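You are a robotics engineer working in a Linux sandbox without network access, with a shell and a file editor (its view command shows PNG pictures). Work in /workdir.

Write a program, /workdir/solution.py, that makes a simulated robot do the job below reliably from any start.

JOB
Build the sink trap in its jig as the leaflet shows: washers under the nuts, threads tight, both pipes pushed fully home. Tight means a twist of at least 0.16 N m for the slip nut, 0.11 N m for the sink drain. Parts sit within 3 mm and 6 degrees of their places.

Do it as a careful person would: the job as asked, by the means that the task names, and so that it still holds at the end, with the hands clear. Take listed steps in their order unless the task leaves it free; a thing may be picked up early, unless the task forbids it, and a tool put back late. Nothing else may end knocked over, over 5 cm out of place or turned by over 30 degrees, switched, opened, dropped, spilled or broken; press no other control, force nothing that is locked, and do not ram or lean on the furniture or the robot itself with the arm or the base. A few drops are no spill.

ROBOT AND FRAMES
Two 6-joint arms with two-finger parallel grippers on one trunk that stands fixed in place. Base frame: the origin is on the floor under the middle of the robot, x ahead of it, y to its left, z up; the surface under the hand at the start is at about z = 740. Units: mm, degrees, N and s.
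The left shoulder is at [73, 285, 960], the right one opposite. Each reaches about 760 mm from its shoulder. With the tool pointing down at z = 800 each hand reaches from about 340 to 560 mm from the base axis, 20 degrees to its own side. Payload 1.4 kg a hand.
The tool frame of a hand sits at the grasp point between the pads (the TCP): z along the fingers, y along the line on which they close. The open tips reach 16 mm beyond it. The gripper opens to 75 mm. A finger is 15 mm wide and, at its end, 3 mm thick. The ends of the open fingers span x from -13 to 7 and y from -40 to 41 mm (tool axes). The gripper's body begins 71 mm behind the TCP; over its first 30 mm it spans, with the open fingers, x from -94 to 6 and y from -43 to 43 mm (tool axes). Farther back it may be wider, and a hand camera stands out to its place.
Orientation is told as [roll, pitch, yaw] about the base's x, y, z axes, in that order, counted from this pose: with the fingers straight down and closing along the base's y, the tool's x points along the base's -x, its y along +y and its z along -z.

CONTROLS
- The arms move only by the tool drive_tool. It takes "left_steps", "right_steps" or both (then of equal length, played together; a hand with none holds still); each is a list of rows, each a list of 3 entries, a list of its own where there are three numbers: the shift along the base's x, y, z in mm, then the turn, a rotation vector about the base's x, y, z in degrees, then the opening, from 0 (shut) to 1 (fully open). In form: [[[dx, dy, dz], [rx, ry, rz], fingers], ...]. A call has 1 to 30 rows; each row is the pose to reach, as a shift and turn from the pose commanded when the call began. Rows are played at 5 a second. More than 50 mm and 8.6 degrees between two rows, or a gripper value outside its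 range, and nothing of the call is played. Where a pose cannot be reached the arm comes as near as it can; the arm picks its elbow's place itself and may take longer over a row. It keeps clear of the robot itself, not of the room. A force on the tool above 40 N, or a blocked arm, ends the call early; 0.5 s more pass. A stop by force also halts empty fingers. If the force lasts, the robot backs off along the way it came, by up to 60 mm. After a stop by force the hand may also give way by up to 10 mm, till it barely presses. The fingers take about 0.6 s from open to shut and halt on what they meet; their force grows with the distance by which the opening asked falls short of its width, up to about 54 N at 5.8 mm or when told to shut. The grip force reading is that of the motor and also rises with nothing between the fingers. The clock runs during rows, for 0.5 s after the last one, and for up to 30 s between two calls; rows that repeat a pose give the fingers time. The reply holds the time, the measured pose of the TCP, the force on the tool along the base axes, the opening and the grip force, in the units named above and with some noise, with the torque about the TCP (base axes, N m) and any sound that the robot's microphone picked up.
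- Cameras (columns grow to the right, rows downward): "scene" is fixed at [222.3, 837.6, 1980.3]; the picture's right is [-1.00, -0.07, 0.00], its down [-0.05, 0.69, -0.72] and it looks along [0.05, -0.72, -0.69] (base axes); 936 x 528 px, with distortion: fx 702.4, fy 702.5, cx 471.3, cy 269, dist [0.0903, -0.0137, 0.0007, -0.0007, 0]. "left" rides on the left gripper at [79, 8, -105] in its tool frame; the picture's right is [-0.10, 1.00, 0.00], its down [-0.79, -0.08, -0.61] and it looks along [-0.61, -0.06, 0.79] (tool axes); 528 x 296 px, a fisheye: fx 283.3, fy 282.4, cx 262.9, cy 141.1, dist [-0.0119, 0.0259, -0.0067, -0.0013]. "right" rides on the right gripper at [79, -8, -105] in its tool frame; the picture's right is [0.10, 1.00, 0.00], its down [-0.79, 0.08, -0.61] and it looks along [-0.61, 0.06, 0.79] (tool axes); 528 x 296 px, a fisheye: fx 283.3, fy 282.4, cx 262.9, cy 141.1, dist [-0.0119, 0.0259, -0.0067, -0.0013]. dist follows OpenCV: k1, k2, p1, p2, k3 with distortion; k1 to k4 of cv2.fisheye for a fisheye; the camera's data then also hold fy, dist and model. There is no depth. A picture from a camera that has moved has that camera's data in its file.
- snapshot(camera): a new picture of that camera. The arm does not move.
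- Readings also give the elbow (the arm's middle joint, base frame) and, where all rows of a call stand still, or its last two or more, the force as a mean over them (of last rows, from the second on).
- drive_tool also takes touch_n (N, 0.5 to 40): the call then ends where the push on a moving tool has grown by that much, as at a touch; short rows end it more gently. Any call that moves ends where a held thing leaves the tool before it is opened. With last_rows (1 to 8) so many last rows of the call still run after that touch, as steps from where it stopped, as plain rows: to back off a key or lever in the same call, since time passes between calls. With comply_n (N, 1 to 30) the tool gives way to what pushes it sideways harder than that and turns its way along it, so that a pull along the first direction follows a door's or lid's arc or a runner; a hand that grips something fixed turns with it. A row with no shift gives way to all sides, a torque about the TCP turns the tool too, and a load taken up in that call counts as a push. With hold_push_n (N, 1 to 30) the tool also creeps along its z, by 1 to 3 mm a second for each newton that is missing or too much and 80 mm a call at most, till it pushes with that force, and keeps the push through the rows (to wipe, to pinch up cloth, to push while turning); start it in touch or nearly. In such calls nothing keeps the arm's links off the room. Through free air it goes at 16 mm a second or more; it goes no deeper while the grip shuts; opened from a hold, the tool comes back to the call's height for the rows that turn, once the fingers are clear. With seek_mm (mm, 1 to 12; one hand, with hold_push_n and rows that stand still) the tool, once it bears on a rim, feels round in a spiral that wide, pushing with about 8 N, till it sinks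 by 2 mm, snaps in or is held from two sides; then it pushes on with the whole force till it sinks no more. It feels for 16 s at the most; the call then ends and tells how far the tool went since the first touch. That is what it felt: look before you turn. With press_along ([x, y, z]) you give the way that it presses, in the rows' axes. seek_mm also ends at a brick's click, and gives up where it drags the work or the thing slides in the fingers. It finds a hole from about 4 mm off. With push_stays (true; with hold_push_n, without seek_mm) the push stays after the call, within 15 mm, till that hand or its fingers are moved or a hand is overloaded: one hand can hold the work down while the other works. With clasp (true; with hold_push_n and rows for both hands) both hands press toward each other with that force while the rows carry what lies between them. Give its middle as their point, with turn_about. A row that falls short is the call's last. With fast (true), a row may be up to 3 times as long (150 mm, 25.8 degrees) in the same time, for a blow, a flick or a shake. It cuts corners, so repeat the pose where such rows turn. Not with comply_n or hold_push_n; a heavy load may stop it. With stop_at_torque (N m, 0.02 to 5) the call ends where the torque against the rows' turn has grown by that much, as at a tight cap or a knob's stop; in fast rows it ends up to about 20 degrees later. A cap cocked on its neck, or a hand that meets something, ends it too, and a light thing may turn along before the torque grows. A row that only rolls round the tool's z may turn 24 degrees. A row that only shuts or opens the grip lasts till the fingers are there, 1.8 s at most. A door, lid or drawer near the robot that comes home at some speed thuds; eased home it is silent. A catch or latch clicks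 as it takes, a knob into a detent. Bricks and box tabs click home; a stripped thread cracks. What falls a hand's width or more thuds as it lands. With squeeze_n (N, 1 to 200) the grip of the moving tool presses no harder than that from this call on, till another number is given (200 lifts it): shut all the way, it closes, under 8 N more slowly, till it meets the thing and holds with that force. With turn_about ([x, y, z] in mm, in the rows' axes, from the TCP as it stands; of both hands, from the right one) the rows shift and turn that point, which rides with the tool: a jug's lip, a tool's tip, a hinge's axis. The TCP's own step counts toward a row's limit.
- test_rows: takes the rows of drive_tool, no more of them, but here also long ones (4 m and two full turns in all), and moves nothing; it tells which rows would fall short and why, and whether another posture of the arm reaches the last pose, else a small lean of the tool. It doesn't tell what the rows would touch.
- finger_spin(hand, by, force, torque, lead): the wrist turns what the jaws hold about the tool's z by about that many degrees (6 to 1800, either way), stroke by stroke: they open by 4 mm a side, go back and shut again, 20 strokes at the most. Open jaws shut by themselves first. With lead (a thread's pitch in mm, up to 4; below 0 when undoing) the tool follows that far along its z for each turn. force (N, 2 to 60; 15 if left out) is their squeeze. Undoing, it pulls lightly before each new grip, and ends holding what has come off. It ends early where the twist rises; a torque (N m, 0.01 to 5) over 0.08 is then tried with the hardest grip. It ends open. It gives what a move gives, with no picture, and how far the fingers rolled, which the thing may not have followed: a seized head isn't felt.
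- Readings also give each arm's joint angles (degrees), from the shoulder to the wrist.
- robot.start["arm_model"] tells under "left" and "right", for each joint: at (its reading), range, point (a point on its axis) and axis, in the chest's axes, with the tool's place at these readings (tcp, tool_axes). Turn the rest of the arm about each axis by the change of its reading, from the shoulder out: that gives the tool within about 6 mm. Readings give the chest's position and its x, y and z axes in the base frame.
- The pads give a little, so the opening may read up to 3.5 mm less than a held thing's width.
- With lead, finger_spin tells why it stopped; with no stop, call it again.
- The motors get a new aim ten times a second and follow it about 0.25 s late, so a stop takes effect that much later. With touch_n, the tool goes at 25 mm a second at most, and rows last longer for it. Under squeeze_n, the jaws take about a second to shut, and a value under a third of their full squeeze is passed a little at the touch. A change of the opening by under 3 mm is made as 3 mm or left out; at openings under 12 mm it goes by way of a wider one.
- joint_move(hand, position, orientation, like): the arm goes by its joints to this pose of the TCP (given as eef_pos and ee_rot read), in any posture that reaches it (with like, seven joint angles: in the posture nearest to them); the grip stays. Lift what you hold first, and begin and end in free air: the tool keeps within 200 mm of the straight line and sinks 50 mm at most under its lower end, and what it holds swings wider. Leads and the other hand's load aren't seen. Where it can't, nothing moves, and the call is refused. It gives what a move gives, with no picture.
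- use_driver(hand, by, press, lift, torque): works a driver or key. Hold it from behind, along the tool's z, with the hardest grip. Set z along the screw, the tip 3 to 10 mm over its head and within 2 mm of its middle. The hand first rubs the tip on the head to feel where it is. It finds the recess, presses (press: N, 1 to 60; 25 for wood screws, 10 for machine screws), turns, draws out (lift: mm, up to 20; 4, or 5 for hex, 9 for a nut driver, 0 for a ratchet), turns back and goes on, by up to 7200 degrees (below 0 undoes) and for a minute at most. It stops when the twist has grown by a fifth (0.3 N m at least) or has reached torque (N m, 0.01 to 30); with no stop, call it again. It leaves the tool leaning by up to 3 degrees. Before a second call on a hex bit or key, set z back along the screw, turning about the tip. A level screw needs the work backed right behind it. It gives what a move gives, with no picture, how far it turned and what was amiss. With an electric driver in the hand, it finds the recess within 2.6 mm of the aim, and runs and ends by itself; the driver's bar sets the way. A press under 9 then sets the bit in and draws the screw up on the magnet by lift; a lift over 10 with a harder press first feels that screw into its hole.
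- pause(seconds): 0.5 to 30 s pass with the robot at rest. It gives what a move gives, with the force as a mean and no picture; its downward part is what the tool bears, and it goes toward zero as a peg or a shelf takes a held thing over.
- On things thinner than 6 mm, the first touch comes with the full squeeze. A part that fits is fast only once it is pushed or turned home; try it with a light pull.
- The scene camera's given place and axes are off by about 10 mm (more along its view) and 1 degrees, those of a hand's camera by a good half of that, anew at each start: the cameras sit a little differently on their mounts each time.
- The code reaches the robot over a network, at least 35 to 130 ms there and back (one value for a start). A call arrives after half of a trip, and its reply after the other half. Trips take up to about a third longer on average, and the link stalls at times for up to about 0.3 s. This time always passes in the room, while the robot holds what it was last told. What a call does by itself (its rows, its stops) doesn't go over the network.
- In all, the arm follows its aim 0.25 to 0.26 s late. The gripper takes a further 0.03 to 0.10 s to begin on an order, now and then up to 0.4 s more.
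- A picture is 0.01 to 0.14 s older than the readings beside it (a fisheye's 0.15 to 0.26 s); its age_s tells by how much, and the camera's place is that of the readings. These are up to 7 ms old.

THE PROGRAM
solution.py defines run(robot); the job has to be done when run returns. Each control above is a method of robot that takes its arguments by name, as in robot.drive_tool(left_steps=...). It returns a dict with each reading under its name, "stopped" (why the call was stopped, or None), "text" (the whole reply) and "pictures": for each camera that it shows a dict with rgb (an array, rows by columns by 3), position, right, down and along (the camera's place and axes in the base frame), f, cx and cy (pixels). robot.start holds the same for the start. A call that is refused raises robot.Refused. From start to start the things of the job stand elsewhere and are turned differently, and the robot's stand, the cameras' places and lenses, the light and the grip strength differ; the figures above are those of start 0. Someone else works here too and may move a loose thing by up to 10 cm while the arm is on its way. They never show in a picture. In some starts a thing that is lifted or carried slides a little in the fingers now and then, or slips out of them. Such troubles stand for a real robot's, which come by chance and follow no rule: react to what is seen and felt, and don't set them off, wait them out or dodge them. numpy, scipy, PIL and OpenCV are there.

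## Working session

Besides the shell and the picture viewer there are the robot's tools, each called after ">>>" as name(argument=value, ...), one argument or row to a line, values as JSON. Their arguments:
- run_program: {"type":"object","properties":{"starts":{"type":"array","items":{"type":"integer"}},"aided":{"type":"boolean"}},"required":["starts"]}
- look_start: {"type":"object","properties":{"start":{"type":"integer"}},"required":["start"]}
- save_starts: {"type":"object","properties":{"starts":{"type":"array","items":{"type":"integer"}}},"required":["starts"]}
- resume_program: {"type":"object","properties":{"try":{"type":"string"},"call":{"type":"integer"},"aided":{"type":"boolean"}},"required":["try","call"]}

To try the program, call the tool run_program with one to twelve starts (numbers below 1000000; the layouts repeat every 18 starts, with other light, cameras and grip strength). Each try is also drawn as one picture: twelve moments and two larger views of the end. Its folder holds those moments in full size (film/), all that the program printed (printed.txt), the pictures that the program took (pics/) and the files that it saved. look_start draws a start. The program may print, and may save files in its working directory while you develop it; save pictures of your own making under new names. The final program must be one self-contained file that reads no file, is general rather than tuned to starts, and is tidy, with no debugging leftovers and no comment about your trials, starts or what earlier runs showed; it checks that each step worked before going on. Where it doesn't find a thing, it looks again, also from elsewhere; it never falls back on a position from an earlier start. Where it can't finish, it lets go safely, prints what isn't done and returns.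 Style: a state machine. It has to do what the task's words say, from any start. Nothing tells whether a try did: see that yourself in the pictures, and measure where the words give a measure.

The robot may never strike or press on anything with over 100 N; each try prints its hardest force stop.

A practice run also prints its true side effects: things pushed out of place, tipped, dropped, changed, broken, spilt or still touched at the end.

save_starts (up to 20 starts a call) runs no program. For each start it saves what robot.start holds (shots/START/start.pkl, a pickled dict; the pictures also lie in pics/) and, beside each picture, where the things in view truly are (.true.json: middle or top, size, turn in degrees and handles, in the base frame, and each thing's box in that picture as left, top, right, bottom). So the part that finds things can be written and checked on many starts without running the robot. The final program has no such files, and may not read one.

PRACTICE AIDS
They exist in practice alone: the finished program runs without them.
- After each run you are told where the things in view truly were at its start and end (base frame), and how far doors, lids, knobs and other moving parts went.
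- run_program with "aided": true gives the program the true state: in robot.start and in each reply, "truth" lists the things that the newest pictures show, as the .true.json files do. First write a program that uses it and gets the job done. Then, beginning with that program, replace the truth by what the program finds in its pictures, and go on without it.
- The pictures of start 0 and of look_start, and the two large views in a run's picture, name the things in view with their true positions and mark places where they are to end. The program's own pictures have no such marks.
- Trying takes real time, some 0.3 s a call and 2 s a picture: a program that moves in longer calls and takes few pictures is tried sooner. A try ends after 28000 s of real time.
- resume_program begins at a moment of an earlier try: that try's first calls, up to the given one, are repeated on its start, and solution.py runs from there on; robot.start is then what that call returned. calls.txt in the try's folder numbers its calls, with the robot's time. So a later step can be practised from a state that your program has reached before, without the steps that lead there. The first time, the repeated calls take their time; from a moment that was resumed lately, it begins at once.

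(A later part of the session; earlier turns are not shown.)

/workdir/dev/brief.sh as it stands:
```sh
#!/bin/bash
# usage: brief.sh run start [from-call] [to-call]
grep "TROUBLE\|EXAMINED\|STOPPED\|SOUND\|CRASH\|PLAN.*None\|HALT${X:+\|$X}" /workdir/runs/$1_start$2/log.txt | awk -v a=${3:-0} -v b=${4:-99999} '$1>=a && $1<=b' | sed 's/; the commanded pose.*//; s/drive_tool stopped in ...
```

>>> run_program(
  starts=[64,65,72,76,81,82,83,84,86,87,88,89],
  aided=true,
)

```text
start 64: the program ran to its end; ended at 2809 s after 1621 calls; force stops 0; side effects: none; picture: runs/068_start64/film.png
truly, at the start (base frame, mm): trap bend middle [386.0, -90.0, 760.0], turned -87.0 degrees; slip washer middle [482.0, -412.0, 767.0], turned -88.0 degrees; slip washer middle [485.0, -482.0, 767.0], turned -88.0 degrees; wall flange middle [413.0, 211.0, 748.0], turned -86.0 degrees; tailpiece gasket middle [489.0, -552.0, 767.0], turned -88.0 degrees; drain strainer middle [396.0, -471.0, 757.0], turned 126.0 degrees; slip nut middle [513.0, 128.0, 750.0], turned -29.0 degrees; slip nut middle [588.0, 303.0, 750.0], turned 65.0 degrees; chrome tailpiece middle [655.0, -520.0, 756.0], turned 147.0 degrees; wall arm middle [464.0, -682.0, 756.0], turned -17.0 degrees; sink drain middle [673.0, -35.0, 759.0], turned -33.0 degrees
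truly, at the end (base frame, mm): trap bend middle [510.0, -225.0, 817.0], turned -90.0 degrees; wall flange middle [509.0, -386.0, 908.0], turned -178.0 degrees; drain strainer middle [510.0, -185.0, 971.0], turned 179.0 degrees; slip nut middle [510.0, -266.0, 861.0], turned 100.0 degrees; slip nut middle [510.0, -186.0, 881.0], turned 144.0 degrees; chrome tailpiece middle [510.0, -186.0, 897.0], turned -100.0 degrees; wall arm middle [510.0, -335.0, 879.0], turned -90.0 degrees; sink drain middle [510.0, -186.0, 947.0], turned -58.0 degrees; peg board middle [521.0, -485.0, 757.0], turned -88.0 degrees
The trap is built.

start 65: the program ran to its end; ended at 2490 s after 1401 calls; force stops 0; side effects: tr drain on the floor; picture: runs/068_start65/film.png
truly, at the start (base frame, mm): trap bend middle [531.0, 85.0, 760.0], turned -101.0 degrees; slip washer middle [371.0, -303.0, 767.0], turned -91.0 degrees; slip washer middle [369.0, -373.0, 767.0], turned -91.0 degrees; wall flange middle [409.0, 251.0, 748.0], turned -153.0 degrees; tailpiece gasket middle [368.0, -443.0, 767.0], turned -91.0 degrees; drain strainer middle [448.0, -424.0, 771.0], turned -55.0 degrees; slip nut middle [347.0, 16.0, 750.0], turned -165.0 degrees; slip nut middle [710.0, 82.0, 750.0], turned 173.0 degrees; chrome tailpiece middle [482.0, -127.0, 768.0], turned -39.0 degrees; wall arm middle [504.0, -594.0, 756.0], turned 13.0 degrees; sink drain middle [541.0, 382.0, 759.0], turned 150.0 degrees; peg board middle [404.0, -379.0, 757.0], turned -91.0 degrees
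truly, at the end (base frame, mm): trap bend middle [510.0, -125.0, 817.0], turned -90.0 degrees; wall flange middle [512.0, -292.0, 896.0], turned 179.0 degrees; tailpiece gasket middle [514.0, -94.0, 939.0], turned -51.0 degrees; drain strainer middle [448.0, -424.0, 771.0], turned -55.0 degrees; slip nut middle [512.0, -168.0, 858.0], turned -13.0 degrees; slip nut middle [512.0, -90.0, 884.0], turned -37.0 degrees; chrome tailpiece middle [513.0, -91.0, 899.0], turned 134.0 degrees; wall arm middle [511.0, -239.0, 871.0], turned -90.0 degrees; peg board middle [404.0, -379.0, 757.0], turned -91.0 degrees
Gave up: the sink drain was not found.
Not done: sink drain, strainer.

start 72: the program ran to its end; ended at 2722 s after 1488 calls; force stops 1, the hardest at 40 N; side effects: none; picture: runs/068_start72/film.png
truly, at the start (base frame, mm): trap bend middle [417.0, -285.0, 760.0], turned -140.0 degrees; slip washer middle [204.0, -555.0, 767.0], turned -137.0 degrees; slip washer middle [153.0, -603.0, 767.0], turned -137.0 degrees; wall flange middle [635.0, -175.0, 748.0], turned -111.0 degrees; tailpiece gasket middle [102.0, -651.0, 767.0], turned -137.0 degrees; drain strainer middle [144.0, -486.0, 757.0], turned 79.0 degrees; slip nut middle [355.0, -113.0, 750.0], turned 49.0 degrees; slip nut middle [630.0, -320.0, 750.0], turned 127.0 degrees; chrome tailpiece middle [344.0, -588.0, 756.0], turned 3.0 degrees; wall arm middle [-11.0, -764.0, 756.0], turned -47.0 degrees; sink drain middle [493.0, -31.0, 759.0], turned 52.0 degrees; peg board middle [174.0, -632.0, 757.0], turned -137.0 degrees
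truly, at the end (base frame, mm): trap bend middle [343.0, -449.0, 817.0], turned -135.0 degrees; wall flange middle [230.0, -563.0, 906.0], turned -45.0 degrees; drain strainer middle [370.0, -423.0, 971.0], turned 29.0 degrees; slip nut middle [314.0, -478.0, 861.0], turned 153.0 degrees; slip nut middle [371.0, -422.0, 882.0], turned -80.0 degrees; chrome tailpiece middle [371.0, -422.0, 897.0], turned 140.0 degrees; wall arm middle [265.0, -528.0, 878.0], turned -135.0 degrees; sink drain middle [371.0, -422.0, 947.0], turned -33.0 degrees; peg board middle [173.0, -632.0, 757.0], turned -137.0 degrees; trap leaflet middle [584.0, -668.0, 873.0], turned -126.0 degrees
The trap is built.

start 76: the program ran to its end; ended at 2811 s after 1714 calls; force stops 0; side effects: none; picture: runs/068_start76/film.png
truly, at the start (base frame, mm): trap bend middle [439.0, 243.0, 760.0], turned -82.0 degrees; slip washer middle [448.0, -98.0, 767.0], turned -98.0 degrees; slip washer middle [438.0, -167.0, 767.0], turned -98.0 degrees; wall flange middle [410.0, 603.0, 748.0], turned 153.0 degrees; tailpiece gasket middle [428.0, -236.0, 767.0], turned -98.0 degrees; drain strainer middle [606.0, -209.0, 757.0], turned 178.0 degrees; slip nut middle [515.0, 454.0, 750.0], turned -87.0 degrees; slip nut middle [533.0, 554.0, 750.0], turned 168.0 degrees; chrome tailpiece middle [640.0, 131.0, 756.0], turned 165.0 degrees; wall arm middle [462.0, -400.0, 756.0], turned 20.0 degrees; sink drain middle [606.0, 433.0, 759.0], turned -42.0 degrees; peg board middle [472.0, -177.0, 757.0], turned -98.0 degrees
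truly, at the end (base frame, mm): trap bend middle [510.0, 75.0, 817.0], turned -90.0 degrees; wall flange middle [510.0, -86.0, 905.0], turned 13.0 degrees; drain strainer middle [508.0, 112.0, 971.0], turned 155.0 degrees; slip nut middle [510.0, 34.0, 860.0], turned 79.0 degrees; slip nut middle [509.0, 114.0, 882.0], turned -62.0 degrees; chrome tailpiece middle [509.0, 113.0, 897.0], turned 162.0 degrees; wall arm middle [510.0, -36.0, 878.0], turned -90.0 degrees; sink drain middle [508.0, 112.0, 948.0], turned -79.0 degrees; peg board middle [470.0, -177.0, 757.0], turned -99.0 degrees
The trap is built.

start 81: the program ran to its end; ended at 2950 s after 1698 calls; force stops 0; side effects: none; picture: runs/068_start81/film.png
truly, at the start (base frame, mm): trap bend middle [459.0, -20.0, 760.0], turned -92.0 degrees; slip washer middle [467.0, -390.0, 767.0], turned -99.0 degrees; slip washer middle [457.0, -460.0, 767.0], turned -99.0 degrees; wall flange middle [482.0, 249.0, 748.0], turned 103.0 degrees; tailpiece gasket middle [446.0, -529.0, 767.0], turned -99.0 degrees; drain strainer middle [427.0, -301.0, 757.0], turned 78.0 degrees; slip nut middle [663.0, 40.0, 750.0], turned 142.0 degrees; slip nut middle [582.0, 127.0, 750.0], turned 66.0 degrees; chrome tailpiece middle [452.0, -199.0, 768.0], turned -3.0 degrees; wall arm middle [477.0, -684.0, 756.0], turned -15.0 degrees; sink drain middle [750.0, 72.0, 759.0], turned -91.0 degrees; peg board middle [491.0, -470.0, 757.0], turned -99.0 degrees
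truly, at the end (base frame, mm): trap bend middle [510.0, -225.0, 817.0], turned -90.0 degrees; wall flange middle [508.0, -386.0, 907.0], turned 6.0 degrees; drain strainer middle [507.0, -188.0, 971.0], turned 84.0 degrees; slip nut middle [509.0, -186.0, 882.0], turned -75.0 degrees; slip nut middle [509.0, -266.0, 861.0], turned -164.0 degrees; chrome tailpiece middle [509.0, -186.0, 897.0], turned 162.0 degrees; wall arm middle [508.0, -336.0, 879.0], turned -90.0 degrees; sink drain middle [508.0, -187.0, 947.0], turned -164.0 degrees; peg board middle [491.0, -470.0, 757.0], turned -99.0 degrees
The trap is built.

start 82: the program ran to its end; ended at 3248 s after 1854 calls; force stops 0; side effects: none; picture: runs/068_start82/film.png
truly, at the start (base frame, mm): trap bend middle [386.0, -90.0, 760.0], turned -87.0 degrees; slip washer middle [482.0, -412.0, 767.0], turned -88.0 degrees; slip washer middle [485.0, -482.0, 767.0], turned -88.0 degrees; wall flange middle [413.0, 211.0, 748.0], turned -86.0 degrees; tailpiece gasket middle [489.0, -552.0, 767.0], turned -88.0 degrees; drain strainer middle [396.0, -471.0, 757.0], turned 126.0 degrees; slip nut middle [513.0, 128.0, 750.0], turned -29.0 degrees; slip nut middle [588.0, 303.0, 750.0], turned 65.0 degrees; chrome tailpiece middle [655.0, -520.0, 756.0], turned 147.0 degrees; wall arm middle [464.0, -682.0, 756.0], turned -17.0 degrees; sink drain middle [673.0, -35.0, 759.0], turned -33.0 degrees; peg board middle [521.0, -485.0, 757.0], turned -88.0 degrees
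truly, at the end (base frame, mm): trap bend middle [510.0, -226.0, 817.0], turned -90.0 degrees; wall flange middle [516.0, -385.0, 908.0], turned -178.0 degrees; drain strainer middle [510.0, -186.0, 971.0], turned 165.0 degrees; slip nut middle [510.0, -266.0, 861.0], turned 102.0 degrees; slip nut middle [510.0, -186.0, 881.0], turned -169.0 degrees; chrome tailpiece middle [510.0, -186.0, 897.0], turned -83.0 degrees; wall arm middle [513.0, -335.0, 879.0], turned -88.0 degrees; sink drain middle [510.0, -186.0, 947.0], turned -61.0 degrees; peg board middle [521.0, -485.0, 757.0], turned -88.0 degrees
The trap is built.

start 83: the program ran to its end; ended at 2830 s after 1570 calls; force stops 0; side effects: none; picture: runs/068_start83/film.png
truly, at the start (base frame, mm): trap bend middle [531.0, 85.0, 760.0], turned -101.0 degrees; slip washer middle [371.0, -303.0, 767.0], turned -91.0 degrees; slip washer middle [369.0, -373.0, 767.0], turned -91.0 degrees; wall flange middle [409.0, 251.0, 748.0], turned -153.0 degrees; tailpiece gasket middle [368.0, -443.0, 767.0], turned -91.0 degrees; drain strainer middle [448.0, -424.0, 771.0], turned -55.0 degrees; slip nut middle [347.0, 16.0, 750.0], turned -165.0 degrees; slip nut middle [710.0, 82.0, 750.0], turned 173.0 degrees; chrome tailpiece middle [482.0, -127.0, 768.0], turned -39.0 degrees; wall arm middle [504.0, -594.0, 756.0], turned 13.0 degrees; sink drain middle [541.0, 382.0, 759.0], turned 150.0 degrees; peg board middle [404.0, -379.0, 757.0], turned -91.0 degrees
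truly, at the end (base frame, mm): trap bend middle [510.0, -125.0, 817.0], turned -90.0 degrees; wall flange middle [509.0, -286.0, 907.0], turned 180.0 degrees; drain strainer middle [507.0, -87.0, 971.0], turned -23.0 degrees; slip nut middle [509.0, -166.0, 861.0], turned -18.0 degrees; slip nut middle [509.0, -86.0, 881.0], turned -29.0 degrees; chrome tailpiece middle [508.0, -86.0, 897.0], turned 78.0 degrees; wall arm middle [509.0, -235.0, 879.0], turned -90.0 degrees; sink drain middle [508.0, -86.0, 947.0], turned 98.0 degrees; peg board middle [404.0, -379.0, 757.0], turned -91.0 degrees
The trap is built.

start 84: the program ran to its end; ended at 2347 s after 1368 calls; force stops 0; side effects: none; picture: runs/068_start84/film.png
truly, at the start (base frame, mm): trap bend middle [533.0, 163.0, 760.0], turned -89.0 degrees; slip washer middle [523.0, -192.0, 767.0], turned -88.0 degrees; slip washer middle [525.0, -262.0, 767.0], turned -88.0 degrees; wall flange middle [265.0, 220.0, 748.0], turned 40.0 degrees; tailpiece gasket middle [527.0, -332.0, 767.0], turned -88.0 degrees; drain strainer middle [630.0, -85.0, 757.0], turned 71.0 degrees; slip nut middle [326.0, -27.0, 750.0], turned -128.0 degrees; slip nut middle [654.0, 60.0, 750.0], turned -70.0 degrees; chrome tailpiece middle [395.0, -293.0, 756.0], turned 111.0 degrees; wall arm middle [460.0, -487.0, 756.0], turned -32.0 degrees; sink drain middle [507.0, 378.0, 759.0], turned -81.0 degrees; peg board middle [560.0, -266.0, 757.0], turned -88.0 degrees
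truly, at the end (base frame, mm): trap bend middle [510.0, -25.0, 817.0], turned -90.0 degrees; wall flange middle [510.0, -186.0, 906.0], turned 0.0 degrees; drain strainer middle [510.0, 13.0, 971.0], turned 174.0 degrees; slip nut middle [511.0, -66.0, 861.0], turned 43.0 degrees; slip nut middle [510.0, 14.0, 882.0], turned 95.0 degrees; chrome tailpiece middle [511.0, 14.0, 897.0], turned -150.0 degrees; wall arm middle [510.0, -136.0, 879.0], turned -90.0 degrees; sink drain middle [511.0, 13.0, 947.0], turned -128.0 degrees; peg board middle [560.0, -266.0, 757.0], turned -88.0 degrees
The trap is built.

start 86: the program ran to its end; ended at 2446 s after 1541 calls; force stops 0; side effects: none; picture: runs/068_start86/film.png
truly, at the start (base frame, mm): trap bend middle [524.0, 191.0, 760.0], turned -77.0 degrees; slip washer middle [448.0, -196.0, 767.0], turned -98.0 degrees; slip washer middle [439.0, -265.0, 767.0], turned -98.0 degrees; wall flange middle [277.0, 61.0, 748.0], turned -48.0 degrees; tailpiece gasket middle [430.0, -334.0, 767.0], turned -98.0 degrees; drain strainer middle [636.0, -65.0, 757.0], turned 166.0 degrees; slip nut middle [636.0, 324.0, 750.0], turned -164.0 degrees; slip nut middle [626.0, 36.0, 750.0], turned -67.0 degrees; chrome tailpiece middle [377.0, -181.0, 756.0], turned 47.0 degrees; wall arm middle [477.0, -491.0, 756.0], turned 2.0 degrees; sink drain middle [518.0, 468.0, 759.0], turned 119.0 degrees; peg board middle [473.0, -275.0, 757.0], turned -98.0 degrees
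truly, at the end (base frame, mm): trap bend middle [510.0, -25.0, 817.0], turned -91.0 degrees; wall flange middle [507.0, -185.0, 908.0], turned -1.0 degrees; drain strainer middle [509.0, 15.0, 970.0], turned 140.0 degrees; slip nut middle [509.0, -65.0, 861.0], turned 9.0 degrees; slip nut middle [510.0, 15.0, 881.0], turned 113.0 degrees; chrome tailpiece middle [510.0, 15.0, 897.0], turned -150.0 degrees; wall arm middle [508.0, -135.0, 880.0], turned -91.0 degrees; sink drain middle [510.0, 15.0, 947.0], turned 57.0 degrees; peg board middle [473.0, -275.0, 757.0], turned -98.0 degrees
The trap is built.

start 87: the program ran to its end; ended at 2512 s after 1491 calls; force stops 0; side effects: none; picture: runs/068_start87/film.png
truly, at the start (base frame, mm): trap bend middle [545.0, 175.0, 760.0], turned -67.0 degrees; slip washer middle [402.0, -175.0, 767.0], turned -105.0 degrees; slip washer middle [384.0, -242.0, 767.0], turned -105.0 degrees; wall flange middle [564.0, 393.0, 748.0], turned -105.0 degrees; tailpiece gasket middle [366.0, -310.0, 767.0], turned -105.0 degrees; drain strainer middle [600.0, -94.0, 757.0], turned 84.0 degrees; slip nut middle [407.0, 310.0, 750.0], turned 63.0 degrees; slip nut middle [615.0, -26.0, 750.0], turned 13.0 degrees; chrome tailpiece middle [431.0, -49.0, 764.0], turned 177.0 degrees; wall arm middle [457.0, -468.0, 756.0], turned 9.0 degrees; sink drain middle [312.0, 318.0, 759.0], turned -100.0 degrees; peg board middle [416.0, -256.0, 757.0], turned -105.0 degrees
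truly, at the end (base frame, mm): trap bend middle [510.0, -25.0, 817.0], turned -90.0 degrees; wall flange middle [511.0, -185.0, 909.0], turned -1.0 degrees; drain strainer middle [513.0, 15.0, 970.0], turned 54.0 degrees; slip nut middle [511.0, -65.0, 861.0], turned -133.0 degrees; slip nut middle [512.0, 15.0, 881.0], turned 170.0 degrees; chrome tailpiece middle [512.0, 15.0, 896.0], turned -175.0 degrees; wall arm middle [511.0, -135.0, 880.0], turned -91.0 degrees; sink drain middle [513.0, 15.0, 947.0], turned -86.0 degrees; peg board middle [416.0, -256.0, 757.0], turned -105.0 degrees
The trap is built.

start 88: the program ran to its end; ended at 2747 s after 1624 calls; force stops 0; side effects: none; picture: runs/068_start88/film.png
truly, at the start (base frame, mm): trap bend middle [445.0, 215.0, 760.0], turned -73.0 degrees; slip washer middle [499.0, -158.0, 767.0], turned -81.0 degrees; slip washer middle [510.0, -227.0, 767.0], turned -81.0 degrees; wall flange middle [651.0, 384.0, 748.0], turned -117.0 degrees; tailpiece gasket middle [520.0, -296.0, 767.0], turned -81.0 degrees; drain strainer middle [604.0, 95.0, 757.0], turned -142.0 degrees; slip nut middle [367.0, 538.0, 750.0], turned -91.0 degrees; slip nut middle [559.0, 357.0, 750.0], turned -14.0 degrees; chrome tailpiece middle [558.0, -118.0, 770.0], turned -95.0 degrees; wall arm middle [434.0, -441.0, 756.0], turned 13.0 degrees; sink drain middle [468.0, 384.0, 759.0], turned -52.0 degrees; peg board middle [545.0, -227.0, 757.0], turned -81.0 degrees
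truly, at the end (base frame, mm): trap bend middle [510.0, 25.0, 817.0], turned -90.0 degrees; wall flange middle [511.0, -136.0, 907.0], turned 0.0 degrees; drain strainer middle [513.0, 64.0, 971.0], turned -117.0 degrees; slip nut middle [511.0, -16.0, 861.0], turned 56.0 degrees; slip nut middle [511.0, 64.0, 881.0], turned 135.0 degrees; chrome tailpiece middle [511.0, 64.0, 897.0], turned -141.0 degrees; wall arm middle [511.0, -85.0, 879.0], turned -90.0 degrees; sink drain middle [512.0, 64.0, 947.0], turned -94.0 degrees; peg board middle [545.0, -227.0, 757.0], turned -81.0 degrees
The trap is built.

start 89: the program ran to its end; ended at 3124 s after 1467 calls; force stops 0; side effects: none; picture: runs/068_start89/film.png
truly, at the start (base frame, mm): trap bend middle [573.0, -357.0, 760.0], turned -98.0 degrees; slip washer middle [267.0, -548.0, 767.0], turned -138.0 degrees; slip washer middle [215.0, -594.0, 767.0], turned -138.0 degrees; wall flange middle [677.0, -135.0, 748.0], turned -152.0 degrees; tailpiece gasket middle [163.0, -641.0, 767.0], turned -138.0 degrees; drain strainer middle [98.0, -529.0, 757.0], turned 170.0 degrees; slip nut middle [711.0, -230.0, 750.0], turned 153.0 degrees; slip nut middle [669.0, 9.0, 750.0], turned 152.0 degrees; chrome tailpiece middle [394.0, -599.0, 756.0], turned -37.0 degrees; wall arm middle [165.0, -841.0, 756.0], turned -61.0 degrees; sink drain middle [474.0, -12.0, 759.0], turned -29.0 degrees; peg board middle [234.0, -624.0, 757.0], turned -138.0 degrees
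truly, at the end (base frame, mm): trap bend middle [378.0, -414.0, 817.0], turned -135.0 degrees; slip washer middle [353.0, -440.0, 865.0], turned -110.0 degrees; wall flange middle [677.0, -135.0, 748.0], turned -152.0 degrees; tailpiece gasket middle [163.0, -641.0, 767.0], turned -138.0 degrees; drain strainer middle [98.0, -529.0, 757.0], turned 170.0 degrees; slip nut middle [410.0, -383.0, 878.0], turned -47.0 degrees; slip nut middle [352.0, -440.0, 864.0], turned -84.0 degrees; chrome tailpiece middle [411.0, -383.0, 894.0], turned -159.0 degrees; wall arm middle [165.0, -841.0, 756.0], turned -61.0 degrees; sink drain middle [474.0, -12.0, 759.0], turned -29.0 degrees; peg board middle [234.0, -624.0, 757.0], turned -138.0 degrees; trap leaflet middle [528.0, -711.0, 873.0], turned -139.0 degrees
Gave up: the wall arm is not where it should be.
Not done: wall arm, wall flange, gasket, sink drain, strainer.
```

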